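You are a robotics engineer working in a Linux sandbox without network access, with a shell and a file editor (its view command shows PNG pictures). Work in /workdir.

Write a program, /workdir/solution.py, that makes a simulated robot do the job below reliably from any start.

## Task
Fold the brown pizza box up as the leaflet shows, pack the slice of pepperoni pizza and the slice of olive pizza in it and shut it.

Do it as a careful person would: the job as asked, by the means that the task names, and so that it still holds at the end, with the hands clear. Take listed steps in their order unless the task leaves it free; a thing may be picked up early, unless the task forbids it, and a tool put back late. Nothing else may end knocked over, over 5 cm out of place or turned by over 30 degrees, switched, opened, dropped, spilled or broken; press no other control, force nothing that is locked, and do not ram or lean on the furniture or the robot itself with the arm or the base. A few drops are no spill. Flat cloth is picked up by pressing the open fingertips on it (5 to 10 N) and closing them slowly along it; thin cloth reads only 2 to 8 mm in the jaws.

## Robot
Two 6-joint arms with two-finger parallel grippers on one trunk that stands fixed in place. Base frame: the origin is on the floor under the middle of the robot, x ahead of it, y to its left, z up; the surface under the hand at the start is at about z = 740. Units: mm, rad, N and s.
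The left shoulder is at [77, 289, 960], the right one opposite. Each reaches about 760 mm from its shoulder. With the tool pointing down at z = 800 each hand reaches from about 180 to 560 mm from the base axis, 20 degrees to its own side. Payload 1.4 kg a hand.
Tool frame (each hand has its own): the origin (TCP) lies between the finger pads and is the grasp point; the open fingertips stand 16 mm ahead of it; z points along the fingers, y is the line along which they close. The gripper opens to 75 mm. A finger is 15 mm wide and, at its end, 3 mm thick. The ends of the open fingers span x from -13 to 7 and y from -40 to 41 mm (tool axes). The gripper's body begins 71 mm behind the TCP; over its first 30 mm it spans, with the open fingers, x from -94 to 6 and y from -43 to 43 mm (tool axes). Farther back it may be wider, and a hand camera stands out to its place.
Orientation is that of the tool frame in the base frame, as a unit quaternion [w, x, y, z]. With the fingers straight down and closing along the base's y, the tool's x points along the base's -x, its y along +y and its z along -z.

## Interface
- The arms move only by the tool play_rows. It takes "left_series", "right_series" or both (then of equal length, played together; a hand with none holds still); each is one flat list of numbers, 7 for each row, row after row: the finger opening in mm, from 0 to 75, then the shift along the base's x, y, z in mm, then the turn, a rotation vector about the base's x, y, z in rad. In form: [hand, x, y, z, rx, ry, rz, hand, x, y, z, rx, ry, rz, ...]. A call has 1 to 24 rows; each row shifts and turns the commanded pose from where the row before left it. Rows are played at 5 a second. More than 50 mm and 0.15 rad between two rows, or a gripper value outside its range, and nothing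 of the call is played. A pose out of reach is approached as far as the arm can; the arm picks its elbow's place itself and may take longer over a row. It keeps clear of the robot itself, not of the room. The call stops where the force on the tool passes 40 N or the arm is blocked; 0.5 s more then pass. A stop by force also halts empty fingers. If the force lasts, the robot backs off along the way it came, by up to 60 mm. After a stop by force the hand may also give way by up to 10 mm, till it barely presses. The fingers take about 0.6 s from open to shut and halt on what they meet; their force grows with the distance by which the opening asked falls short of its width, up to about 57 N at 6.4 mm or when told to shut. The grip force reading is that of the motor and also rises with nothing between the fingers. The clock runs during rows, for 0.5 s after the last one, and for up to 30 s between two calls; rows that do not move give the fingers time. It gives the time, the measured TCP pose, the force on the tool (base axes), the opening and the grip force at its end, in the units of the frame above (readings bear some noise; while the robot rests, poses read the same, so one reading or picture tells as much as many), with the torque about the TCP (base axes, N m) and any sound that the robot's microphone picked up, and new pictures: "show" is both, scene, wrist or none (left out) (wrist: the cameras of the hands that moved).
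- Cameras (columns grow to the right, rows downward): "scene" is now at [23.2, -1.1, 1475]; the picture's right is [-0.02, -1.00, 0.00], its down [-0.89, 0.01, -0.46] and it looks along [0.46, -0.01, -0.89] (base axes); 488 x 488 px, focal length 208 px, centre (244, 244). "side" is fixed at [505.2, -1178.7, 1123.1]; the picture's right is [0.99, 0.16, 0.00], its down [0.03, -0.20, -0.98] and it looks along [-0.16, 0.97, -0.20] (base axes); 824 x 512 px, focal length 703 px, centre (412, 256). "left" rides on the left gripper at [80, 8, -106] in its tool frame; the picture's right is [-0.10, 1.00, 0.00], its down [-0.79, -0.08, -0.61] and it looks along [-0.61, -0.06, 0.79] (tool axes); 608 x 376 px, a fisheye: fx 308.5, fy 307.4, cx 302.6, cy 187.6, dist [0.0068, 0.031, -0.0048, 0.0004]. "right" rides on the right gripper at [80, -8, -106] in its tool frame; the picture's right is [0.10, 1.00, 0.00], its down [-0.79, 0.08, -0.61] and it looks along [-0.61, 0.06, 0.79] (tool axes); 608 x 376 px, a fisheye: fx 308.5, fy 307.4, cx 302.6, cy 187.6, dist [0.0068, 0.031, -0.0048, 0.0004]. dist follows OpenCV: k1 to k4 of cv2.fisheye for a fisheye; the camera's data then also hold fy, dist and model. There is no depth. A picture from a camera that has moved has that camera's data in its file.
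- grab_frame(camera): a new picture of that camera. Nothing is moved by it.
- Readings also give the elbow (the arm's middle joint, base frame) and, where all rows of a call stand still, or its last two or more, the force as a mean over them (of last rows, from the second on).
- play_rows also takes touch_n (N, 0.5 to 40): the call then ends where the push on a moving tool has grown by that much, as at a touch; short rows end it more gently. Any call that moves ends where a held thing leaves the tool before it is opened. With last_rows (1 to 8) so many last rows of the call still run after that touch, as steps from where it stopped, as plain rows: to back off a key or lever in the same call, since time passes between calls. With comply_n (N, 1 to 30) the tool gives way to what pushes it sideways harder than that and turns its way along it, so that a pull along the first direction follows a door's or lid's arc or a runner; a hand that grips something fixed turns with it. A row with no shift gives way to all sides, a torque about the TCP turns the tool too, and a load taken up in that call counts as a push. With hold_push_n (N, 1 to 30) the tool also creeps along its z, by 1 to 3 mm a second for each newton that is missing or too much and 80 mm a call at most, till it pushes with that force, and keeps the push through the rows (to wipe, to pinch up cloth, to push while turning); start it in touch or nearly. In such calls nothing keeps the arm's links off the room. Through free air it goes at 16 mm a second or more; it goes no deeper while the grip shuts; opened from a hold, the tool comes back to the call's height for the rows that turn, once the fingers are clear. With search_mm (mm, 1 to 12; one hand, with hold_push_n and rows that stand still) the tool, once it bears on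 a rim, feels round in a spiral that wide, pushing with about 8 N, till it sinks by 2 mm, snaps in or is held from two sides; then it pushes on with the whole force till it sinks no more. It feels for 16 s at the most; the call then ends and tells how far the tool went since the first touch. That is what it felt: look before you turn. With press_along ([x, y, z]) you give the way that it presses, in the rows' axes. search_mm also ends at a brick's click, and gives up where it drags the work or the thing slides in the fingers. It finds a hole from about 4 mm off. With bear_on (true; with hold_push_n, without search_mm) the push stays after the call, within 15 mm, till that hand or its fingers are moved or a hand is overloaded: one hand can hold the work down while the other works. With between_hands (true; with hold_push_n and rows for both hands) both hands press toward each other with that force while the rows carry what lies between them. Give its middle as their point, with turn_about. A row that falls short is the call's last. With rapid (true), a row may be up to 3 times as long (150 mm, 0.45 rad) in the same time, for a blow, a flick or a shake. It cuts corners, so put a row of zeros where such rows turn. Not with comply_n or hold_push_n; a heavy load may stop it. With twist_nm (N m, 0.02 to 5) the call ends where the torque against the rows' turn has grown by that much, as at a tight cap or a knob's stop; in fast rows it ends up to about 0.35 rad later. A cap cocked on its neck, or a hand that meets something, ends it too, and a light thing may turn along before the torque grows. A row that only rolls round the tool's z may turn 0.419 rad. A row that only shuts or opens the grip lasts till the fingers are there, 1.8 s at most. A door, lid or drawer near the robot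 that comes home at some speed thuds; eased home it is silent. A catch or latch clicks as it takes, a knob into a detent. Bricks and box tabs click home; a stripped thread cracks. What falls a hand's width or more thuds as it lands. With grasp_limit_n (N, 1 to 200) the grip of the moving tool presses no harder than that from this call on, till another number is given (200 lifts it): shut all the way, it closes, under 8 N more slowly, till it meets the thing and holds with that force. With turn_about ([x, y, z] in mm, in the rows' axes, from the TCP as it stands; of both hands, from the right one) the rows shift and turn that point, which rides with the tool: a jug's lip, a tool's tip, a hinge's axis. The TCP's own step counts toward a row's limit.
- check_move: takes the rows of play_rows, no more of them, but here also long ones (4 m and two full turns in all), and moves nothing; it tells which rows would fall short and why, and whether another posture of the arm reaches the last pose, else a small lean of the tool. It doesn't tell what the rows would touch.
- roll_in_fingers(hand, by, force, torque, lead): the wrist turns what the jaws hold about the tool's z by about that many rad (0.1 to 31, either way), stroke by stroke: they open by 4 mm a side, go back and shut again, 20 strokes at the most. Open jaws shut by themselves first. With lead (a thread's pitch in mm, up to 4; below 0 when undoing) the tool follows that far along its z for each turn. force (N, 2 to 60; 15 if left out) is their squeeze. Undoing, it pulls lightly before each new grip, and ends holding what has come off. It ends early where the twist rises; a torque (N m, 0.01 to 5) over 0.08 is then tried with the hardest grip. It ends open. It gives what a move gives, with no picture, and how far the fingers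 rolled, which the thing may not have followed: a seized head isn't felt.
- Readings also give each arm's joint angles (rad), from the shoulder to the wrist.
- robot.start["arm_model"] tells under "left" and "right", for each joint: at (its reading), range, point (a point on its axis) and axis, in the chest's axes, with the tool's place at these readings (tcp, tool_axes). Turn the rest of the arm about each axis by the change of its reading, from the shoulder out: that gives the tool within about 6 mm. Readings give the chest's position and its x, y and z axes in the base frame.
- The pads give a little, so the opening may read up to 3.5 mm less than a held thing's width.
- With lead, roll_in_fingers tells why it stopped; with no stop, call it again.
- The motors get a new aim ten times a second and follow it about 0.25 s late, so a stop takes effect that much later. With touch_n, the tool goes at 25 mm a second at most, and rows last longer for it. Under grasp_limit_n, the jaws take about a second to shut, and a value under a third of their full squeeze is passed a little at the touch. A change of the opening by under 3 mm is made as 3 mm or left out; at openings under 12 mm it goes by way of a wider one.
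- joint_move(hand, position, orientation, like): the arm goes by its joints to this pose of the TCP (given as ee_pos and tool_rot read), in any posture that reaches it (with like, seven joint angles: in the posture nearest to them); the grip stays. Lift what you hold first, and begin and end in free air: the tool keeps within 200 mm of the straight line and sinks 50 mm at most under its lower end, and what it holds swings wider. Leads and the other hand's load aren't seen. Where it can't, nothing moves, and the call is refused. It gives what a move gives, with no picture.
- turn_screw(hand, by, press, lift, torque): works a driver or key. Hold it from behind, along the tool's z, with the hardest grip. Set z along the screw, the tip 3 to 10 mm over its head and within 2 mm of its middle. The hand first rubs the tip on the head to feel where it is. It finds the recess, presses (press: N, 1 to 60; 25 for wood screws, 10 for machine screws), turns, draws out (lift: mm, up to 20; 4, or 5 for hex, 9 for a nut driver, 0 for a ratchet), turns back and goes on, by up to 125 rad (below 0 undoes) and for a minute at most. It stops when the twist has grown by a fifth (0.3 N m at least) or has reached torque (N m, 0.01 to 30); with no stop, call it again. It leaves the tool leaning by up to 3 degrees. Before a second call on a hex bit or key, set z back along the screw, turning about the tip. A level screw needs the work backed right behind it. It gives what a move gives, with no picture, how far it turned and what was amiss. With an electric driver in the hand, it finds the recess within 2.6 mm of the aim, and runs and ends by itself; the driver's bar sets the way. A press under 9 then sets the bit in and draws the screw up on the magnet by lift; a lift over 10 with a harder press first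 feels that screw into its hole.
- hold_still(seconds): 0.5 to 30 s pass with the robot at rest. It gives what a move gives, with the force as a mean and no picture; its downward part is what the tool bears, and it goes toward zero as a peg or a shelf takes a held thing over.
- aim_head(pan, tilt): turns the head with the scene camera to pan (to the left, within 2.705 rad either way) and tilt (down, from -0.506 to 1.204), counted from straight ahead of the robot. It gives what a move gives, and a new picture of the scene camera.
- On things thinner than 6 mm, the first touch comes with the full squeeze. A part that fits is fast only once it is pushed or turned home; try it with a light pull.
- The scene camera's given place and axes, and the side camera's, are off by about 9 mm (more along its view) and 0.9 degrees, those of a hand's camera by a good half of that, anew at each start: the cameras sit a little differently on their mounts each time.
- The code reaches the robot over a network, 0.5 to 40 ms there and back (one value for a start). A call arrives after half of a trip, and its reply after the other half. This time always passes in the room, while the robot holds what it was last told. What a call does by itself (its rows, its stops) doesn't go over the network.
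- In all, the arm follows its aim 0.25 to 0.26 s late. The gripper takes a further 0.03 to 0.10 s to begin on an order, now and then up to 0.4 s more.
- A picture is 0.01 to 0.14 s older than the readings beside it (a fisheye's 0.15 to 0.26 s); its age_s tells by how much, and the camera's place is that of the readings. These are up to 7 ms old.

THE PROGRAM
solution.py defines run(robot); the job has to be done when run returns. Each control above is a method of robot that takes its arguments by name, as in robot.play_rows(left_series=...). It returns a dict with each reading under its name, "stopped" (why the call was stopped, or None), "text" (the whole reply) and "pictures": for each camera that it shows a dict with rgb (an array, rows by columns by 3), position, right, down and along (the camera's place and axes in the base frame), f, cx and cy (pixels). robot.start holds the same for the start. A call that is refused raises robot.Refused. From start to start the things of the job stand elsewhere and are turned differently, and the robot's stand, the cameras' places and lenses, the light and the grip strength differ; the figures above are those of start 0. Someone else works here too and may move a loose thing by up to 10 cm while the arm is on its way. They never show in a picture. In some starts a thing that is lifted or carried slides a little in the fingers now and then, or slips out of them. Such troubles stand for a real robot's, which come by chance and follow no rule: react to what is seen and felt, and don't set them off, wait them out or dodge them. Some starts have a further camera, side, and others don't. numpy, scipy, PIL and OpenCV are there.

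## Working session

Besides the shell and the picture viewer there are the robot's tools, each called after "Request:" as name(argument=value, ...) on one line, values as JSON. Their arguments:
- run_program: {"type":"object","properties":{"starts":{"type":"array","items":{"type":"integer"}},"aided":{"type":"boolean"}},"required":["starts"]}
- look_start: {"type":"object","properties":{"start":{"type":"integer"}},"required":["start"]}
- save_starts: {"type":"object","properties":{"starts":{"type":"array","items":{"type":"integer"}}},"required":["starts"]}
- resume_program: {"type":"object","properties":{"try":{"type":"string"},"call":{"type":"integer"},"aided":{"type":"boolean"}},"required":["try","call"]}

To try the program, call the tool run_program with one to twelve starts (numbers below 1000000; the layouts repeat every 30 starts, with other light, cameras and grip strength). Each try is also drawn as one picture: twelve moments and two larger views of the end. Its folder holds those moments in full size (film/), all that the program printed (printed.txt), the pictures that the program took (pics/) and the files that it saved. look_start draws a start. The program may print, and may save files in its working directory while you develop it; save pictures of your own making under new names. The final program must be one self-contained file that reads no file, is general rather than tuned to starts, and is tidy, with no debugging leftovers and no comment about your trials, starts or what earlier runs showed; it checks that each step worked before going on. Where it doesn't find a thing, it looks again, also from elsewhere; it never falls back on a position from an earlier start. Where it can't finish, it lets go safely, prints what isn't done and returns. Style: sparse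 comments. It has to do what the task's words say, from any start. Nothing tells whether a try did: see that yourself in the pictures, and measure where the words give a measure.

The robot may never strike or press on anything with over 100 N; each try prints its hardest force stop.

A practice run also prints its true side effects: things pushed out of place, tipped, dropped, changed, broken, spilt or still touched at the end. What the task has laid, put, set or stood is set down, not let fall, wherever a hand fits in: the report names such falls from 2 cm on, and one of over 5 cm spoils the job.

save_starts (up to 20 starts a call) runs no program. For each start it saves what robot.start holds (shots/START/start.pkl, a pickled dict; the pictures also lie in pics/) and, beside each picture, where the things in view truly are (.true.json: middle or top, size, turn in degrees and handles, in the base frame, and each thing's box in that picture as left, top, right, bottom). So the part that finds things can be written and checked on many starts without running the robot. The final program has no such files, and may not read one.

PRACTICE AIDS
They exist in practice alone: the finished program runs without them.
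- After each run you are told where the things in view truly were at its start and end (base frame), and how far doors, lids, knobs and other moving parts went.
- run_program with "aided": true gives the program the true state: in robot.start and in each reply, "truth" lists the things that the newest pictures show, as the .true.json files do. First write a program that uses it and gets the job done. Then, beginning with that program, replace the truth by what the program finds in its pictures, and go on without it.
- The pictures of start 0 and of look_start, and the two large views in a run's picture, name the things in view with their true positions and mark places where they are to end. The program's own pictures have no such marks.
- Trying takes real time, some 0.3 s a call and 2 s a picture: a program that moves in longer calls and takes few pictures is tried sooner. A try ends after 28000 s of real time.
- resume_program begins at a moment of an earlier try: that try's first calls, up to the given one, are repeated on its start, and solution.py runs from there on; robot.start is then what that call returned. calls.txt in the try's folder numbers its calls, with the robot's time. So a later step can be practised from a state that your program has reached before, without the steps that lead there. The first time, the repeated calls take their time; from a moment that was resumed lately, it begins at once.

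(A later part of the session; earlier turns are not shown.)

```bash
cd /workdir && cat src/g_job.py
```

```text
KINDS = "pepperoni", "olive"
BERTHS = np.r_[grid((-33, 33), [0], (0, np.pi)), grid([0], (-33, 33), (-np.pi / 2, np.pi / 2))]


class Job(Rig):
    """The steps of the job; each looks first, acts, and tells whether it has worked."""

    def __init__(self, robot):
        super().__init__(robot)
        self.planner = Planner(self)
        self.walls, self.slices, self.berths, self.board = [], {}, {}, None

    def look(self, arm, *hinges):
        arm.wait(2)
        self.play()
        return self.track(self.picture(arm.side), hinges)

    def track(self, view, hinges=()):
        return self.box.update(view) > 0.5

    def viewpoint(self, arm, spot, place=None, unlike=(), distances=(110, 160)):
        """Bring a hand's camera over a spot, in a posture near the present one or unlike some."""
        ways = Viewer.ways(spot, distances)
        marks, q = self.planner.rate(arm, ways, self.box.place if place is None else place)
        marks += np.minimum(self.room(arm, q[:, 0]), 0) * 3
        if len(unlike):
            marks += 12 * np.min([norm((q[:, 0] - old) * vec(1, 1, 1, 1, 2, 0.6), axis=1)
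                                  for old in unlike], 0)
        else:
            marks -= 3 * norm(q[:, 0] - arm.q, axis=1)
        if marks.max() < -60:
            raise OutOfReach(f"the {arm.side} camera can't get near")
        self.visit(arm, ways[marks.argmax()].pose, place)
        arm.wait(2)
        self.play()

    def inspect(self, arm, spot, *hinges):
        tried = []
        for _ in range(3):
            self.viewpoint(arm, spot, unlike=tried)
            if self.track(self.picture(arm.side), hinges):
                return
            tried.append(arm.q)
        raise Failed("the box can't be made out")

    def survey(self):
        for arm in self.arms.values():
            arm.opening = 75
            self.park(arm)
        scene = self.picture("scene")
        self.box.x[:3], mark = find_box(scene, self.box.folds)
        self.box.x[2] = wrap(self.box.x[2])
        self.box.update(scene)
        self.note_surroundings([scene])
        views = []
        for arm in sorted(self.arms.values(), key=lambda arm: -arm.sign * self.box.place[1]):
            tried = []
            spots = sorted(grid([0], (-110, -30, 50, 130, 210), [0]),
                           key=lambda spot: norm(placed(self.box.place, spot[None]) - arm.chain.foot))
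            for spot in (spots[0], spots[3], spots[1], spots[2], spots[0], spots[1]):
                try:
                    self.viewpoint(arm, spot, unlike=tried, distances=(90, 140) if tried else (190,))
                except OutOfReach:
                    continue
                view = self.picture(arm.side)
                self.box.see_fingertips(view)
                hint = None if tried else find_box(self.box.aim(view), self.box.folds, self.box.place)[0]
                self.box.update(view, hint)
                tried.append(arm.q)
                views.append(view)
            self.park(arm)
        self.note_surroundings([self.box.aim(scene), *views])
        return True

    def note_surroundings(self, views):
        middle = vec(*self.box.place[:2], TABLE)
        self.board, _ = find_board(views[0], self.box.frames())
        leaflet, _ = find_leaflet(views)
        self.things.update(board=board_block(self.board), leaflet=leaflet_block(leaflet))
        nearest = min((p + PANELS[name][3] @ r.T)[:, 0].min() for name, (p, r) in self.box.frames().items())
        self.edge = find_table_edge(views, middle, -X, middle[0] - nearest - 10)

    def prepare(self, *roles, enough=-7, **options):
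        """Choose the hands and ways for a step, and first slide the box to where they reach."""
        for _ in range(4):
            _, arms, ways, carry = self.planner.choose(roles, self.walls, enough, **options)
            if not arms:
                break
            if not carry:
                self.park(self.other(arms[-1]))
                return *arms, *ways
            self.carry(*carry)
            enough -= 8
        raise Failed("the hands find no room")

    def carry(self, arm, way, path):
        self.park(self.other(arm))
        if self.walls:
            rest = self.pinch(arm, way, way.wall, 14)
            hold = way.pose(16)
        else:
            self.visit(arm, way.pose(72))
            self.move(arm, way.pose(12), step=12)
            self.move(arm, way.pose(2, -8 * Z), rows=4)
            ahead = unit(vec(*(path[-1] - path[0])[:2], 0)) @ turn(Z, path[0, 2])
            hold = way.pose(2, 2.5 * ahead - 8 * Z)
        for place in path[1:]:
            self.move(arm, hold, place, step=10)
        self.settle(arm, 3)
        self.box.x[:3] = path[-1]
        self.box.loosen(5 if self.walls else 20)
        arm.withdraw(62, max(arm.opening, 45))
        if self.walls:
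            self.box.expect(way.wall, rest, 5)
        self.look(arm)

    def pinch(self, arm, way, wall, height):
        self.visit(arm, way.pose(72, 45, wall=wall, aside=6))
        self.look(arm)
        aside = 0 if wall == "front" else 24 * np.cos(rad(self.box.angle(wall)))
        self.move(arm, way.pose(66, 45, wall=wall, aside=aside))
        self.settle(arm, 2.5)
        self.move(arm, way.pose(height, 45, wall=wall, aside=aside / 2), step=10)
        self.settle(arm)
        self.move(arm, way.pose(height, wall=wall), rows=5)
        self.clench(arm, 8)
        arm.wait(2)
        self.play(grasp_limit_n=30)
        rest = self.box.angle(wall)
        self.box.loosen(4)
        self.box.expect(wall, 88, 3)
        return rest

    def crease(self, hinge, length, top, enough):
        arm, way = self.prepare(Creaser.ways(hinge))
        self.visit(arm, way.pose(0, 75, 60, 75))
        for _ in range(9):
            self.look(arm, hinge)
            if self.box.angle(hinge) > enough:
                return True
            if self.planner.rate(arm, [way], self.box.place)[0][0] < -30 - way.cost:
                break
            reached = self.stroke(arm, way, length, self.box.angle(hinge), top)
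            self.box.expect(hinge, 0.58 * (reached - 16), 12)
            self.box.loosen(4)
            self.move(arm, way.pose(0, 75, 60, 75), step=15)
        return False

    def stroke(self, arm, way, length, angle, top):
        """Roll the panel up by its gripped edge or, once it is steep, sweep it over."""
        def put(*where, rows=1, step=30, **forces):
            self.move(arm, way.pose(*where, **forces), rows=rows, step=step)

        out, up = length * upward(angle)[1:]
        back, start, lean = min(70 - out, 44 if top < 160 else 48), 5.5 if angle < 4 else 1, 0
        put(start, 75, back, 62)
        put(start, 75, back, 16, step=10)
        self.settle(arm)
        put(start, 75, back, 7, step=6)
        put(start, 75, back, 5 if angle < 4 else 3, press=18, share=0, rows=3)
        width, reached = back + out, angle
        if angle < 30:
            for i, opening in enumerate(np.arange(72, width - 17, -3)):
                put(start * max(0.4, 1 - i / 11), max(opening, width - 2), back - min(i + 1, 2),
                    opening=opening, press=18, share=0, rows=1 + (opening < width + 4))
            self.play(grasp_limit_n=9)
            width, back = arm.width, np.clip(arm.width + 1 - out, back - 10, back + 5)
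        elif angle < 45:
            put(0, width, back, press=23, rows=3)
            self.play(grasp_limit_n=9)
        if angle < 45:
            put(0, width, back, opening=width - 9, press=23, pull=2)
            arm.wait(3)
            while lean < 31 and reached < 100:
                reached += 3
                _, x, z = back * Y + length * upward(reached)
                width = np.sqrt(max(x * x + z * z - up * up, 100))
                lean = deg(np.arctan2(z, x) - np.arctan2(up, width))
                put(-lean, width - 1, back, opening=width - 8, press=23, roll=min(270, lean * 15), pull=3)
            self.play(grasp_limit_n=16 if angle < 20 else 11)
        if reached - lean > 36 and back > 33:
            for reached in (*np.arange(reached + 8, top, 8), top):
                reach = min(0.62 * length, 0.545 * back / np.sin(rad(max(reached, 92) - 33)))
                _, x, z = back * Y + reach * upward(reached) - 2 * upward(reached + 90) - CARD / 2 * Z
                over = reached > 115
                lean = min(33, lean + 8, deg(np.arctan2(z, x)) if over else 33)
                width = max((np.hypot(x, z) - 2) * over, (back * Y + length * upward(reached)) @ upward(lean))
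                put(-lean, min(width, 75), back, press=np.interp(reached, [130, 170], [23, 18]),
                    roll=np.interp(reached, [100, 160], [250, -60]), pull=3)
            arm.wait(2)
            self.play(grasp_limit_n=14)
            put(-25, back + 5, back, press=15, roll=100, rows=3)
            put(-12, 72, back, press=12, rows=3)
        arm.line(opening=75, rows=3)
        arm.withdraw(22)
        put(0, 75, back, 66, step=15)
        return reached

    def fold_ear(self, hinge):
        arm, holder, way, hold = self.prepare(Sweeper.ways(hinge, self.box.folds), Presser.ways(hinge),
                                              enough=-16)
        side, corner = PANELS[hinge][0], PANELS[hinge][1] * vec(0.6, 1, 0) + 20 * Z
        self.visit(holder, hold.pose.off(60 * Z))
        self.clench(holder)
        self.move(holder, hold.pose.off(16 * Z), step=15)
        self.move(holder, hold.pose.off(0), step=6)
        self.move(holder, hold.pose, rows=3)
        self.play()
        self.box.loosen(1.5)
        start = self.box.angle(hinge) - 12
        self.visit(arm, way.hover(start).off(15 * Z, 75))
        self.look(arm, side, hinge)
        way.frame = panel_frames(None, self.box.folds)[side]
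        self.move(arm, way.hover(start))
        self.clench(arm)
        self.move(arm, way.pose(start).off(6 * hinge[1] * X), step=10)
        self.settle(arm, 2.5)
        for angle in np.linspace(start, EAR_FOLD, 18):
            self.move(arm, way.pose(angle, np.interp(angle - start, [10, 26], [0, 1.4])))
        arm.wait(2)
        self.play()
        for angle in np.linspace(EAR_FOLD - 20, 80, 4):
            self.move(arm, way.pose(angle, 0))
        arm.shift(75 * Z)
        self.play()
        holder.withdraw(0)
        holder.shift(70 * Z)
        self.box.expect(hinge, 84, 10)
        self.box.expect(side, self.box.angle(side) - 4, 5)
        self.box.loosen(2)
        self.park(holder)
        self.inspect(arm, corner, side, hinge)
        return self.box.angle(hinge) > 68

    def roll_front(self):
        arm, holder, way, hold = self.prepare(Roller.ways(), SideHolder.ways(), enough=-14)
        self.pinch(holder, hold, ("side", -1), 8)
        spin = turn(Z, self.box.place[2])
        self.inspect(arm, vec(0, -120, 0))
        holder.shift(20 * Z, push=0.5 * Z, step=6)
        self.settle(holder)
        self.visit(arm, way.under(-212, 55))
        self.clench(arm)
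        for y, z in ((-203, 7), (-199, 4)):
            self.move(arm, way.under(y, z), step=8)
            self.settle(arm, 1)
        self.move(arm, way.under(-187, 5, Y), step=4)
        self.play()
        holder.shift(-24 * Z, push=spin @ vec(0, -1, -20), rows=8)
        self.move(arm, way.under(-185, 13, (0, 2.5, 2)), rows=8)
        for angle in range(10, 91, 5):
            self.move(arm, way.raising(angle))
        self.play()
        for hinge, angle in (("front", 89), ("top", 10), ("inner", 7), (("front ear", 1), 90), (("front ear", -1), 90)):
            self.box.expect(hinge, angle, 4)
        self.box.loosen(3)
        self.look(holder, "front")
        if self.box.angle("front") < 70:
            raise Failed("the front wall stayed down")
        self.move(arm, way.rolling(10, 7, 33, -32, 3.5, 48), rows=8)
        holder.line(push=spin @ vec(0, -3, -20), rows=8)
        for top in (15, 25, 35, 45):
            self.move(arm, way.rolling(top, 13, 32, -38, 5, 48), rows=3)
        self.play(grasp_limit_n=25)
        self.move(arm, way.rolling(46, 16, 32, -38, (0, 0, -7)), rows=4)
        holder.line(push=-10 * Z, rows=4)
        self.play()
        holder.withdraw(65, 35)
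        self.play()
        self.box.expect("top", 46, 6)
        self.box.expect("inner", 16, 4)
        self.box.loosen(2)
        self.pinch(holder, hold, ("side", 1), 8)
        holder.shift(-4 * Z, push=spin @ vec(0, -3, -20), rows=4)
        self.look(arm)
        for angle in range(70, 161, 10):
            self.move(arm, way.rolled(angle), rows=3)
            arm.wait(1)
        self.play(grasp_limit_n=25)
        for _ in range(4):
            self.move(arm, way.squeezing(3, arm.width + 3), rows=3)
            for share in np.linspace(0.2, 1, 5):
                self.move(arm, way.squeezing(3 - 7 * share, arm.width * (1 - share)), rows=2)
                arm.wait(2)
            self.play(grasp_limit_n=40)
            if arm.width < 10.5:
                break
        self.move(arm, way.squeezing(-1, 0), rows=2)
        for limit in (20, 8, 5, 3, 1):
            arm.line(opening=0, push=-5 * Z, rows=2)
            arm.wait(4)
            self.play(grasp_limit_n=limit)
        arm.withdraw(62, 35)
        self.play(grasp_limit_n=20)
        self.park(arm)
        holder.withdraw(65, 35)
        self.play()
        for hinge in ("front", ("side", 1), ("side", -1), ("front ear", 1), ("front ear", -1)):
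            self.box.expect(hinge, 90, 1.5)
        for hinge in ("top", "inner"):
            self.box.expect(hinge, 90, 0.1)
        self.box.loosen(3)
        self.inspect(holder, vec(0, -40, 20), "front")
        return self.box.angle("front") > 82

    def latch(self):
        arm, way = self.prepare(Latcher.ways())
        self.visit(arm, way.ridge(35).off(0, 75))
        self.look(arm)
        self.clench(arm)
        self.move(arm, way.ridge(15))
        self.settle(arm, 1)
        self.move(arm, way.ridge(1), step=5)
        self.move(arm, way.ridge(0, 22), rows=12)
        arm.wait(2)
        self.play()
        arm.withdraw(40)
        self.play()
        self.box.loosen(2)
        return self.clicks >= 2

    def raise_back(self):
        arm, holder, way, hold = self.prepare(Lifter.ways(), Tilter.ways(), enough=-10)
        self.visit(holder, hold.grip().off(55 * Z, 45))
        self.look(holder)
        self.move(holder, hold.grip().off(0, 45), step=10)
        self.settle(holder)
        self.move(holder, hold.grip(), rows=5)
        self.clench(holder, 8)
        holder.wait(2)
        self.move(holder, hold.grip(9, 5), rows=5)
        self.play(grasp_limit_n=40)
        self.visit(arm, way.under(365, 50))
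        self.clench(arm)
        self.move(arm, way.under(335, 8), step=8)
        self.settle(arm)
        self.move(arm, way.under(306, 8), step=6)
        self.play()
        self.move(holder, hold.grip(0, 15), rows=5)
        self.move(arm, way.under(300, 35), rows=5)
        for angle in range(15, 91, 5):
            self.move(arm, way.raising(angle))
        self.play()
        self.box.expect("back", 89, 4)
        self.box.expect("lid", 10, 4)
        self.box.loosen(2)
        self.look(holder)
        for angle in range(85, 21, -5):
            self.move(arm, way.raising(angle).off(0))
        arm.withdraw(45)
        self.play()
        holder.withdraw(50, 40)
        self.box.expect("back", 42, 10)
        self.box.expect("lid", 0, 4)
        self.park(arm)
        self.inspect(holder, vec(0, 40, 40), "back")
        return self.box.angle("back") > 25

    def hand_for(self, place):
        return min(self.arms.values(), key=lambda arm: norm(arm.chain.foot[:2] - place[:2]))

    def find_slices(self):
        arm = self.hand_for(self.board)
        self.park(self.other(arm))
        self.viewpoint(arm, 20 * Z, self.board, distances=(160, 200))
        view = self.picture(arm.side)
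        for kind in KINDS:
            if kind not in self.berths:
                place, mark = find_slice(view, kind, BOARD[2], self.board, 220)
                self.slices[kind] = place
        return True

    def pack(self):
        self.find_slices()
        arm, grips = self.hand_for(self.board), Server.ways()
        marks = {kind: self.planner.rate(arm, grips, place)[0] for kind, place in self.slices.items()
                 if kind not in self.berths}
        kind = max(marks, key=lambda kind: marks[kind].max())
        if marks[kind].max() < -9:
            self.rake(arm, kind)
            return False
        ways = []
        for berth in BERTHS:
            others = list(self.berths.values())
            if others and norm(others[0][:2] + berth[:2]) > 10:
                continue
            for grip, mark in zip(grips, marks[kind]):
                if mark > -14:
                    ways.append(Server(*grip.grip, berth))
                    ways[-1].cost = 5 * bool(others and others[0][2] == berth[2]) - mark
        _, way = self.prepare(ways, enough=-10, teams=[(arm,)])
        self.visit(arm, way.pose(np.zeros(3), 85, 70), self.slices[kind])
        arm.wait(2)
        self.play()
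        place, mark = find_slice(self.picture(arm.side), kind, BOARD[2], self.slices[kind], 120)
        self.move(arm, way.pose(np.zeros(3), 40, 70), place, step=15)
        self.settle(arm, 2)
        self.move(arm, way.pose(np.zeros(3), BOARD[2], 64), place, step=6)
        self.settle(arm, 1)
        self.clench(arm, SOFT)
        arm.load = kind
        self.move(arm, way.pose(np.zeros(3), 85, 0), place, step=12)
        self.play()
        self.visit(arm, way.pose(way.berth, 85, 0))
        self.look(arm)
        self.move(arm, way.pose(way.berth, 60, 0), step=12)
        self.settle(arm, 2)
        self.move(arm, way.pose(way.berth, 12, 0), step=10)
        self.move(arm, way.pose(way.berth, CARD, 0), step=4)
        self.settle(arm, 1)
        arm.load = None
        arm.grip(arm.width + 12)
        self.play()
        self.move(arm, way.pose(way.berth, 85, arm.opening), step=12)
        self.berths[kind] = way.berth
        self.box.loosen(2)
        self.look(arm)
        return len(self.berths) == len(KINDS)

    def rake(self, arm, kind):
        place = self.slices[kind]
        middle = placed(place, vec(0, 12, 0)[None])[0]
        away = middle - arm.chain.foot
        frame = vec(*middle[:2], np.arctan2(away[1], away[0]))
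        spin = turn(Z, frame[2])
        rim = (placed(place, slice_pattern(kind)[0]) - middle) @ spin
        beyond = rim[np.abs(rim[:, 1]) < 20, 0].max() + 28
        pull = (vec(*self.board[:2], TABLE) - middle) @ spin - 30 * X
        ways = [Raker(beyond, pull, pitch) for pitch in range(15, 56, 5)]
        way = ways[self.planner.rate(arm, ways, frame)[0].argmax()]
        self.visit(arm, way.pose(0, 70), frame)
        self.move(arm, way.pose(0, 17), frame, step=8)
        self.settle(arm, 1)
        self.move(arm, way.pose(1, 17), frame, step=6)
        arm.shift(spin @ vec(8, 0, 8))
        arm.shift(50 * Z)
        self.play()

    def shut(self):
        arm, tucker, way, tuck = self.prepare(Lowerer.ways(), Tucker.ways(), enough=-10, moving="back")
        self.inspect(tucker, vec(0, 0, 40), "back")
        self.visit(tucker, tuck.holding().off(45 * upward(50, -1)))
        self.move(tucker, tuck.holding().off(10 * upward(50, -1)), step=10)
        self.settle(tucker, 1)
        self.move(tucker, tuck.holding().off(0), step=4)
        self.move(tucker, tuck.holding(), rows=4)
        self.play(grasp_limit_n=30)
        start = max(22, self.box.angle("back") - 20)
        self.visit(arm, way.raising(start).off(45 * upward(55)))
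        for angle in np.linspace(start, 90, 15):
            self.move(arm, way.raising(angle), step=18)
        for angle in range(12, 61, 4):
            self.move(arm, way.lowering(angle))
        self.play()
        tucker.withdraw(0)
        self.move(tucker, tuck.holding().off(vec(0, -60, 4)), step=15)
        self.play()
        self.box.expect("back", 90.5, 0.5)
        self.box.expect("lid", 57, 4)
        self.box.loosen(3)
        self.visit(tucker, tuck.tucking(57, 55, 0).off(vec(0, -15, 40), 75))
        self.look(tucker, "lid", "flap")
        lid, flap = self.box.angle("lid"), self.box.angle("flap")
        self.move(tucker, tuck.tucking(lid, flap, 0).off(25 * Z), rows=3)
        self.move(tucker, tuck.tucking(lid, flap - 14, 0), step=8)
        self.settle(tucker)
        for step in ((lid, flap + 6, 0.5), (lid + 3, flap + 16, 1.3)):
            self.move(tucker, tuck.tucking(*step), rows=3)
        self.play(grasp_limit_n=20)
        self.move(arm, way.lowering(60).off(vec(0, 25, 30)))
        self.move(arm, way.backing().off(vec(0, 15, 50)))
        self.move(arm, way.backing().off(8 * Y), step=12)
        self.settle(arm)
        self.move(arm, way.backing(), step=4)
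        self.play()
        for lid, flap, force in ((64, 80, 2.5), (68, 92, 3.6), (72, 104, 4.5), (76, 104, 4.5), (79, 101, 4)):
            self.move(tucker, tuck.tucking(lid, flap, force), rows=3)
            self.move(arm, way.backing(force * np.sin(rad(lid + flap - 90))), rows=3)
            self.insist(arm, tucker)
        self.move(tucker, tuck.tucking(79, 101, 0).off(vec(0, -10, 3)), rows=3)
        self.move(arm, way.backing(), rows=3)
        self.move(tucker, tuck.pressing(55).off(-20 * Y, 34))
        self.move(tucker, tuck.pressing(50), rows=3)
        self.move(tucker, tuck.pressing(28), step=8)
        self.move(tucker, tuck.pressing(0, 3), step=5)
        self.insist(tucker)
        tucker.withdraw(50)
        self.move(arm, way.backing().off(20 * Y))
        arm.shift(50 * Z)
        self.play()
        for hinge in ("back", "lid", "flap"):
            self.box.expect(hinge, 90, 2)
        self.box.loosen(3)
        self.park(arm)
        self.inspect(tucker, vec(0, -40, 50), "lid")
        return self.box.angle("back") + self.box.angle("lid") > 176

    def let_go(self):
        for arm in self.arms.values():
            arm.rows = []
        for arm in self.arms.values():
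            if self.room(arm, arm.q) < -5:
                arm.withdraw(65, min(75, arm.width + 25))
                self.play(grasp_limit_n=20)

    def achieve(self, what, tries, step, *details):
        for _ in range(tries):
            try:
                if step(*details):
                    return
            except Failed:
                self.let_go()
        raise Failed(what)

    def make_room(self):
        self.prepare(Roller.ways(), SideHolder.ways(), enough=-11)
        return True

    def raise_side(self):
        sides = [hinge for hinge in (("side", 1), ("side", -1)) if hinge not in self.walls]
        hinge = max(sides, key=lambda side: self.planner.choose([Creaser.ways(side)])[0])
        if self.crease(hinge, 48.2, 142, 72):
            self.walls.append(hinge)
        return len(self.walls) == 2

    def steps(self):
        yield "find the things", 2, self.survey
        yield "raise the side walls", 6, self.raise_side
        yield "make room for the front wall", 2, self.make_room
        for name in ("front ear", "back ear"):
            for sign in (1, -1):
                yield f"fold a {name} in", 4, self.fold_ear, (name, sign)
        yield "roll the front wall over", 3, self.roll_front
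        yield "press its tabs home", 3, self.latch
        for sign in (1, -1):
            yield "raise a wing of the lid", 3, self.crease, ("wing", sign), 38, 180, 85
        yield "raise the flap", 3, self.crease, "flap", 39, 115, 48
        yield "raise the back wall", 3, self.raise_back
        yield "pack the slices", 8, self.pack
        yield "shut the lid", 4, self.shut
```

```bash
cd /workdir && cat src/b_arm.py src/d_rig.py src/f_plan.py
```

```text
LINK_MASS = vec(1.47, 0.98, 0.47, 0.40, 0.75)
STIFFNESS = vec(80, 80, 80, 10, 10, 10) * 1e3
JOINT_MARGIN = vec(0.1, 0.1, 0.1, 0.08, 0.1, 0.06)
HOME = vec(0.4, 0.7, 1.5, 0.9, 1.57, 0.0)


class Arm:
    """One arm: its error model, its planned rows, and the pose that it was last told."""

    # Joint offsets, joint gains, backlash, shift of the base, shift and turn of the camera.
    MEAN = np.r_[np.zeros(12), vec(-3, -1, 0, -1, 0, -1.5) / 1e3, np.zeros(9)]
    SPREAD = np.r_[vec(20, 25, 25, 45, 45, 50) / 1e3, np.full(6, 0.01), np.full(6, 0.0012),
                   2, 2, 4, np.full(3, 6.0), np.full(3, 0.009)]

    def __init__(self, start, side):
        self.side, self.sign = side, 1 if side == "left" else -1
        self.chain = Chain(start, side)
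        self.errors = self.MEAN.copy()
        self.read(start)
        self.told = self.chain.pose(self.q)
        self.q_told, self.q_plan = self.q.copy(), self.q.copy()
        self.drift, self.trail, self.rows = np.zeros(6), np.zeros((2, 6)), []
        self.opening, self.push, self.load = 75.0, np.zeros(6), None
        view = View(start["pictures"][side], side)
        w, x, y, z = start[side + "_tool_rot"]
        r = Rotation.from_quat([x, y, z, w]).as_matrix()
        self.mount = r.T @ (view.p - start[side + "_ee_pos"]) - TIP * Z, r.T @ view.r

    def read(self, reply):
        self.q = np.array(reply[self.side + "_joint angles"])[JOINTS]
        self.width = reply[self.side + "_width"]
        self.force = vec(*reply.get(self.side + "_mean force", reply[self.side + "_force"]))

    def true_joints(self, q, errors):
        return q + errors[:6] + errors[6:12] * (q - HOME) + errors[12:18] * self.drift

    def pose(self, q=None, errors=None):
        errors = self.errors if errors is None else errors
        p, r = self.chain.pose(self.true_joints(self.q if q is None else q, errors))
        return p + errors[18:21], r

    def lag(self):
        return self.pose(self.q_plan)[0] - self.pose()[0]

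    def balls(self, q, opening=None):
        opening = self.opening if opening is None else opening
        return self.chain.balls(self.true_joints(q, self.errors), opening) + self.errors[18:21]

    def camera(self, q=None, errors=None):
        errors = self.errors if errors is None else errors
        p, r = self.pose(q, errors)
        return p + r @ (self.mount[0] + errors[21:24]), r @ rot_exp(errors[24:]) @ self.mount[1]

    def solve(self, p, r):
        """Joint readings for stacked true poses, and the room (rad) to the nearest limit."""
        e, chain = self.errors, self.chain
        q, spare = chain.solve(p - e[18:21], r)
        q = (q - self.true_joints(np.zeros(6), e)) / (1 + e[6:12])
        room = np.minimum(q - chain.low, chain.high - q) - JOINT_MARGIN
        return q, np.minimum(room.min(-1), (spare - 6) / 100)

    def dead_band(self, q):
        """How far each joint trails its aim through friction."""
        p, r, points, axes = self.chain.frames(q)
        centres = np.vstack([(points[1:4] + points[2:5]) / 2, points[5], p + r @ vec(-35, 0, -100)])
        load = abs(LINK_MASS @ cross(centres - points[1], 9.81e-3 * Z) @ axes[1])
        return vec(5, 3 + 2.1 * load, 15, 13, 10, 9) / 1e3

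    def lead(self, q):
        band = self.dead_band(q) + np.where(self.drift > 0, *self.trail)
        return self.drift * band + self.chain.torques(q, self.push) / STIFFNESS

    def last_aim(self):
        return self.rows[-1][0] if self.rows else self.q_told

    def add_aim(self, aim):
        aim = np.clip(aim, self.chain.low + 0.03, self.chain.high - 0.03)
        last = self.last_aim()
        (p0, r0), (p1, r1) = self.chain.pose(last), self.chain.pose(aim)
        count = int(max(norm(p1 - p0) / 45, norm(rot_log(r1 @ r0.T)) / 0.135)) + 1
        self.rows += [(last + (aim - last) * (i + 1) / count, self.opening) for i in range(count)]

    def add(self, q):
        self.drift = np.clip(self.drift + (q - self.q_plan) / 0.002, -1, 1)
        self.q_plan = q
        self.add_aim(q + self.lead(q))

    def line(self, p=None, r=None, opening=None, push=None, step=30.0, rows=1):
        """Plan a straight move of the fingertips; push is the force to press with at its end."""
        p0, r0 = self.pose(self.q_plan)
        p, r = p0 if p is None else p, r0 if r is None else r
        spin = rot_log(r @ r0.T)
        pushes = self.push, self.push if push is None else np.r_[push, 0, 0, 0][:6]
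        openings = self.opening, self.opening if opening is None else opening
        harder = norm(pushes[1][:3]) - norm(pushes[0][:3])
        count = int(np.ceil(max(rows, norm(p - p0) / step, norm(spin) / 0.11, harder / 3)))
        for t in np.arange(1, count + 1) / count:
            self.push = pushes[0] + (pushes[1] - pushes[0]) * t
            self.opening = openings[0] + (openings[1] - openings[0]) * t
            q, room = self.solve(p0 + (p - p0) * t, rot_exp(spin * t) @ r0)
            if room < -0.25:
                raise Failed(f"a pose is out of the {self.side} arm's reach")
            self.add(q)

    def shift(self, by, **options):
        self.line(self.pose(self.q_plan)[0] + by, **options)

    def withdraw(self, distance, opening=None):
        """Stop pressing, open, and draw the fingers back along themselves."""
        self.line(push=np.zeros(3), rows=2)
        if opening is not None:
            self.grip(opening)
        self.shift(-distance * self.pose(self.q_plan)[1][:, 2], step=15)

    def grip(self, opening, rows=3):
        self.opening = opening
        self.wait(rows)

    def wait(self, rows):
        self.rows += [(self.last_aim(), self.opening)] * rows

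    def trim(self):
        """Learn from what the joints still lack, and plan a row that takes it up."""
        error = self.q_plan - self.q
        self.trail += np.array([self.drift > 0.9, self.drift < -0.9]) * error * self.drift
        self.trail = np.clip(self.trail, -0.4 * self.dead_band(self.q), 0.6 * self.dead_band(self.q))
        self.drift = np.where(np.abs(error) > 0.003, np.sign(error), self.drift)
        self.add_aim(self.q_plan + self.lead(self.q_plan))

    def series(self, count):
        self.wait(max(0, count - len(self.rows)))
        values = []
        for self.q_told, opening in self.rows[:count]:
            p, r = self.chain.pose(self.q_told)
            shift = p - TIP * r[:, 2] - self.told[0] + TIP * self.told[1][:, 2]
            values += [np.clip(opening, 0, 75), *shift, *rot_log(r @ self.told[1].T)]
            self.told = p, r
        del self.rows[:count]
        return [float(v) for v in values]

    def resume(self, rows):
        """Go on with these rows from where a stop has left the arm."""
        aim, opening = rows[0]
        self.rows = [(q, opening) for q in np.linspace(self.q_told, aim, 9)[1:]] + rows[1:]

    def forget_plan(self):
        self.rows, self.push, self.drift = [], np.zeros(6), np.zeros(6)
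        self.q_plan = self.q_told.copy()
def attitude(heading, lean=(0, 0), pitch=0):
    """The tool pointing down; the wrist goes over by lean, and back from its heading by pitch."""
    over = rot_exp(rad(vec(-lean[1], lean[0], 0)))
    return over @ turn(Z, rad(heading)) @ DOWN @ turn(Y, -rad(pitch))


def block(p, r, low, high):
    low, high = vec(*low), vec(*high)
    return p + r @ (low + high) / 2, r, (high - low) / 2


def gap(balls, radii, blocks):
    """The least distance between each stack of balls and some blocks."""
    least = np.full(balls.shape[:-2], 1e3)
    for centre, r, half in blocks:
        d = np.abs((balls - centre) @ r) - half
        far = norm(np.maximum(d, 0), axis=-1) + np.minimum(d.max(-1), 0) - radii
        least = np.minimum(least, far.min(-1))
    return least


def gap_between(a, b):
    square = dot(a, a)[..., None] + dot(b, b)[..., None, :] - 2 * a @ b.swapaxes(-1, -2)
    return (np.sqrt(np.abs(square)) - Chain.RADII[:, None] - Chain.RADII).min((-1, -2))


def card_blocks(frames):
    return [block(p, r, PANELS[name][3].min(0) - 1.4 * Z, PANELS[name][3].max(0) + 1.4 * Z)
            for name, (p, r) in frames.items()]


TRUNK = [block(np.zeros(3), np.eye(3), (-165, -435, 793), (165, 435, 860)),
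         block(np.zeros(3), np.eye(3), (-100, -350, 860), (105, 350, 1500))]
TOP = block(np.zeros(3), np.eye(3), (0, -1e3, 0), (1e3, 1e3, TABLE))
SOFT = 4
PARKED = vec(-0.7, 0.05, 1.75, 1.34, 1.57, -0.7)
FINGER = np.vstack([grid((8, -8), (-2, 5), [2]), grid((8, -52), (-2, 24), [-48]),
                    grid((8, -94), (-2, 36), [-68])])


class Rig:
    """Both arms and the cameras."""

    def __init__(self, robot):
        self.robot = robot
        self.left, self.right = Arm(robot.start, "left"), Arm(robot.start, "right")
        self.arms = {"left": self.left, "right": self.right}
        self.box = Tracker(self.arms)
        self.things, self.edge, self.clicks = {}, (np.zeros(3), -X), 0
        self.random = np.random.default_rng(1)

    def other(self, arm):
        return self.right if arm is self.left else self.left

    def room(self, arm, q):
        """How much more than the usual distance the arm keeps from everything."""
        other, true = self.other(arm), arm.balls(q)
        told = arm.chain.balls(q, arm.opening)
        return np.min([
            gap(told[..., :-3, :], Chain.RADII[:-3], TRUNK) - 22,
            gap_between(told, other.chain.balls(other.last_aim(), other.opening)) - 35,
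            gap_between(true, other.balls(other.q_plan)) - 25,
            gap(true, Chain.RADII, [TOP, *self.things.values(), *card_blocks(self.box.frames())]) - 30],
            axis=0)

    def route(self, arm, goal):
        """Plan a clear way to some joint angles."""
        start, share = arm.q_plan, np.linspace(0, 1, 16)[:, None]
        ends = np.minimum(self.room(arm, np.array([start, goal])) - 3, 0)
        allowed = np.r_[ends[0] * (1 - share[:, 0]), ends[1] * share[:, 0]]
        for spread in (0.1, 0.25, 0.5, 0.8):
            stray = self.random.normal(0, spread, (120, 6)) * self.random.random((120, 1)) ** 0.5
            stray[0] = 0
            via = np.clip((start + goal) / 2 + stray, arm.chain.low + 0.25, arm.chain.high - 0.25)
            ways = np.concatenate([start + (via - start)[:, None] * share,
                                   via[:, None] + (goal - via)[:, None] * share], 1)
            clear = (self.room(arm, ways) >= allowed).all(1)
            if clear.any():
                best = via[np.where(clear, norm(stray, axis=1), np.inf).argmin()]
                for a, b in ((start, best), (best, goal)):
                    count = int(np.abs(b - a).max() / 0.1) + 1
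                    for t in np.arange(1, count + 1) / count:
                        arm.add(a + (b - a) * t)
                return
        raise Failed(f"there is no clear way for the {arm.side} arm")

    def play(self, **options):
        while any(arm.rows for arm in self.arms.values()):
            moving = {arm: list(arm.rows) for arm in self.arms.values() if arm.rows}
            count = min(24, max(len(rows) for rows in moving.values()))
            series = {arm.side + "_series": arm.series(count) for arm in moving}
            reply = self.read(self.robot.play_rows(**series, **options))
            if reply["stopped"] or any("out of reach" in key for key in reply):
                loose = re.search(r"row (\d+).*held thing left", reply["stopped"] or "")
                if not loose or any(arm.load for arm in moving):
                    for arm in self.arms.values():
                        self.take_up(arm)
                        arm.forget_plan()
                    raise Failed(reply["stopped"] or "an arm fell short")
                for arm in self.arms.values():
                    rest = moving.get(arm, [])[int(loose[1]) - 1:] or [(arm.q_told, arm.opening)]
                    self.take_up(arm)
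                    arm.resume(rest)

    def take_up(self, arm):
        """After a stop, tell the arm the pose that it has, so that its aim is known again."""
        arm.q_told = np.clip(arm.q, arm.chain.low + 0.03, arm.chain.high - 0.03)
        p, r = arm.told = arm.chain.pose(arm.q_told)
        with suppress(self.robot.Refused):
            self.read(self.robot.joint_move(
                hand=arm.side, position=(p - TIP * r[:, 2]).tolist(), like=np.insert(arm.q, 2, 0).tolist(),
                orientation=np.roll(Rotation.from_matrix(r).as_quat(), 1).tolist()))

    def read(self, reply):
        for arm in self.arms.values():
            arm.read(reply)
        self.clicks += str(reply.get("heard")).count("click")
        return reply

    def settle(self, arm, within=1.5):
        self.play()
        for _ in range(3):
            if norm(arm.lag()) < within:
                break
            arm.trim()
            arm.wait(1)
            self.play()

    def insist(self, *arms):
        """Push a little harder where the card holds the fingers back."""
        self.play()
        for _ in range(2):
            if max(norm(arm.lag()) for arm in arms) < 3:
                break
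            for arm in arms:
                force = np.clip(arm.push[:3] + arm.lag() * vec(0.17, 0.17, 0.35), -7, 7)
                arm.line(push=np.r_[force, arm.push[3:]])
                arm.wait(1)
            self.play()

    def clench(self, arm, force=200):
        """Shut the fingers till they meet something or each other."""
        for _ in range(8):
            before = arm.width
            arm.grip(0, 4)
            self.play(grasp_limit_n=force)
            if arm.width < 3.5 or abs(arm.width - before) < 1:
                break

    def move(self, arm, pose, place=None, **pace):
        pose = pose.at(self.box.place if place is None else place)
        arm.line(pose.p, pose.r, pose.opening, pose.push, **pace)

    def visit(self, arm, pose, place=None):
        pose = pose.at(self.box.place if place is None else place)
        goal, room = arm.solve(pose.p, pose.r)
        if room < -0.25:
            raise Failed(f"a pose is out of the {arm.side} arm's reach")
        arm.push, arm.opening = np.zeros(6), pose.opening
        self.play()
        self.route(arm, goal)
        self.play(grasp_limit_n=SOFT if arm.load else 200)

    def park(self, arm):
        if np.abs(arm.q_plan - PARKED).max() > 0.02:
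            arm.push = np.zeros(6)
            self.route(arm, PARKED)
            self.play()

    def picture(self, camera):
        """A new picture, in which the robot's own parts are marked."""
        view = self.box.aim(View(self.robot.grab_frame(camera=camera)["pictures"][camera], camera))
        around = unit(grid(*[(-1, 0, 1)] * 3))
        for arm in self.arms.values():
            p, r = arm.pose()
            for side in (1, -1):
                view.paint(view.free, p + (FINGER + arm.width / 2 * Y) * vec(1, side, 1) @ r.T, 0)
            view.paint(view.free, p + grid((8, -45, -96), (-68, 0, 68), (-68, -90)) @ r.T, 0)
            if arm.side != camera:
                balls = arm.balls(arm.q)[:, None] + around * (Chain.RADII[:, None, None] + 4)
                upper = arm.chain.frames(arm.q)[2][1:3, None] + 48 * around
                for part in (balls[8:13], balls[12:15], balls[[12, 15, 16, 17]], balls[17:], upper):
                    view.paint(view.free, part.reshape(-1, 3), 0)
        return view
def worth(margin):
    """How good it is to have so many millimetres to spare."""
    return np.where(margin > -5, -np.maximum(20 - margin, 0) ** 2 / 16, -np.inf)


def stacked(ways):
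    """The key poses of several ways as arrays: ways by keys."""
    keys = [way.keys() for way in ways]
    return [np.array([[getattr(pose, name) for pose in row] for row in keys], float)
            for name in ("p", "r", "opening", "push")]


def spun(places):
    return Rotation.from_rotvec(places[:, 2:] * Z).as_matrix()


class Planner:
    """Chooses which hand does what, in which way, and where the box has to lie for it."""

    def __init__(self, rig):
        self.rig = rig

    def margins(self, arm, keys, places, cards=()):
        """The room that each way leaves at each place, and its planned and told joint angles."""
        p, r, opening, push = keys
        spin = spun(places)[:, None, None]
        origin = np.c_[places[:, :2], np.full(len(places), TABLE + CARD / 2)][:, None, None]
        p = origin + (spin @ p[..., None])[..., 0]
        q, room = arm.solve(p, spin @ r)
        edge, outward = self.rig.edge
        on_table = np.where(push[..., 2] < -3, (edge - p) @ outward - opening / 2, 1e3)
        margin, told = np.minimum(room * 150, on_table).min(-1), q.copy()
        at, way = np.nonzero(margin > -5)
        if len(at):
            chain, radii, spin, tips = arm.chain, Chain.RADII, spin[at, 0], 0 if cards else 4
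            push = (push[way].reshape(len(at), -1, 2, 3) @ spin.swapaxes(-1, -2)).reshape(len(at), -1, 6)
            aims = told[at, way] = q[at, way] + chain.torques(q[at, way], push) / STIFFNESS
            true = arm.balls(q[at, way], opening[way])
            margin[at, way] = np.minimum(margin[at, way], np.min([
                (np.minimum(aims - chain.low, chain.high - aims).min(-1) - 0.04) * 150,
                gap(chain.balls(aims, opening[way])[..., :-3, :], radii[:-3], TRUNK) - 10,
                (gap(true[..., tips:, :], radii[tips:], self.rig.things.values()) - 3) * 1.5,
                gap(true[..., 4:, :], radii[4:], [TOP]) * 3,
                gap((true[..., 4:, :] - origin[at]) @ spin, radii[4:], cards) * 3], (0, 2)))
        return margin, q, told

    def footing(self, places):
        """How far the box keeps from other things and from the table's edge at each place."""
        frames = list(panel_frames(None, self.rig.box.folds).values())
        points = np.array([frames[i][0] + frames[i][1] @ spot
                           for i, spot in zip(SAMPLES[0][::3], SAMPLES[1][::3])])
        edge, outward = self.rig.edge
        room = [gap(placed(places, points), 0, self.rig.things.values()) - 14,
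                (edge - placed(places, np.zeros((1, 3)))[..., 0, :]) @ outward - 90]
        if (points[:, 2] > 20).any():
            room.append(placed(places, points[points[:, 2] > 20])[..., 0].min(-1) - 180)
        return np.min(room, 0)

    def pair(self, arms, keys, costs, found):
        """The best two ways that keep clear of each other: their worth and numbers."""
        picks, true, told = [], [], []
        for arm, key, cost, (margin, q, aims) in zip(arms, keys, costs, found):
            order = np.argsort(cost - worth(margin))[:(margin > -5).sum()]
            pick = np.r_[order[:12], order[12::len(order) // 24 + 1]]
            picks.append(pick)
            true.append(arm.balls(q[pick], key[2][pick]))
            told.append(arm.chain.balls(aims[pick], key[2][pick]))
        apart = np.minimum(gap_between(told[0][:, None], told[1]) - 12,
                           gap_between(true[0][:, None], true[1]) - 4).min(-1)
        margin = np.minimum(apart, np.minimum.outer(found[0][0][picks[0]], found[1][0][picks[1]]))
        value = worth(margin) - np.add.outer(costs[0][picks[0]], costs[1][picks[1]])
        i, j = np.unravel_index(value.argmax(), value.shape)
        return value[i, j], (picks[0][i], picks[1][j])

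    def choose(self, roles, walls=None, enough=-7, teams=None, moving=None):
        """The worth, arms and ways of a step, and the carry (or None) that has to come first."""
        rig, here = self.rig, self.rig.box.place
        teams = teams or [(rig.left, rig.right)[:len(roles)], (rig.right, rig.left)[:len(roles)]]
        keys = [stacked(ways) for ways in roles]
        costs = [np.array([way.cost for way in ways]) for ways in roles]
        costs = [cost - cost.min() for cost in costs]
        cards = card_blocks({name: frame for name, frame in panel_frames(None, rig.box.folds).items()
                             if moving not in carried_by(name)})
        best = -np.inf, None, None, None

        def consider(places, tolls):
            nonlocal best
            for arms in teams:
                found, bound = [], -tolls
                for arm, key, cost in zip(arms, keys, costs):
                    if bound.max() > best[0]:
                        found.append(self.margins(arm, key, places, cards))
                        bound = np.minimum(bound, (worth(found[-1][0]) - cost).max(1) - tolls)
                for i in np.argsort(-bound)[:10]:
                    if bound[i] <= best[0]:
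                        break
                    if len(roles) == 1:
                        value, picks = bound[i], [(worth(found[0][0][i]) - costs[0]).argmax()]
                    else:
                        value, picks = self.pair(arms, keys, costs, [[v[i] for v in f] for f in found])
                        value -= tolls[i]
                    if value > best[0]:
                        carry = self.carry(places[i], walls) if tolls[i] else None
                        if carry or not tolls[i]:
                            best = value, arms, [ways[k] for ways, k in zip(roles, picks)], carry

        consider(here[None], np.zeros(1))
        if best[0] < enough and walls is not None:
            turns = rad(np.arange(-60, 61, 10)) + here[2] * (abs(here[2]) > 1) if walls else [here[2]]
            places = grid(np.arange(280, 560, 20), np.arange(-200, 420, 25), turns)
            places += rig.random.uniform(-1, 1, places.shape) * vec(10, 12, 0.09 * bool(walls))
            places = places[self.footing(places) > 0]
            tolls = 5 + norm((places - here) * vec(1, 1, 150), axis=1) / 40
            for part in np.array_split(np.argsort(tolls), len(places) // 60 + 1):
                if len(part) and enough / 2 - tolls[part[0]] > best[0]:
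                    consider(places[part], tolls[part])
        return best

    def rate(self, arm, ways, place):
        """The worth of each way at one place, and its joint angles."""
        margin, q, _ = self.margins(arm, stacked(ways), place[None])
        return worth(margin[0]) - [way.cost for way in ways], q[0]

    def carry(self, goal, walls):
        """An arm, a grip on a wall and a row of places that slide the box to a goal."""
        here, share = self.rig.box.place, np.linspace(0, 1, 9)[:, None]
        bows = np.r_[np.zeros((1, 3)), self.rig.random.normal(0, 1, (30, 3)) * vec(40, 40, 0.15)]
        bows = bows[np.argsort(norm(bows * vec(1, 1, 150), axis=1))]
        paths = here + (goal - here) * share + bows[:, None] * np.sin(np.pi * share)
        room = self.footing(paths)
        ways = Pincher.ways(walls) if walls else Dragger.ways()
        keys, cost = stacked(ways), np.array([way.cost for way in ways])
        for path in paths[(room >= min(room[0, 0], 0) - 2).all(1)][:2]:
            marks = np.array([worth(self.margins(arm, keys, path[::2])[0].min(0)) - cost
                              for arm in self.rig.arms.values()])
            side, way = np.unravel_index(marks.argmax(), marks.shape)
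            if marks.max() > -25:
                return list(self.rig.arms.values())[side], ways[way], path
        return None
```

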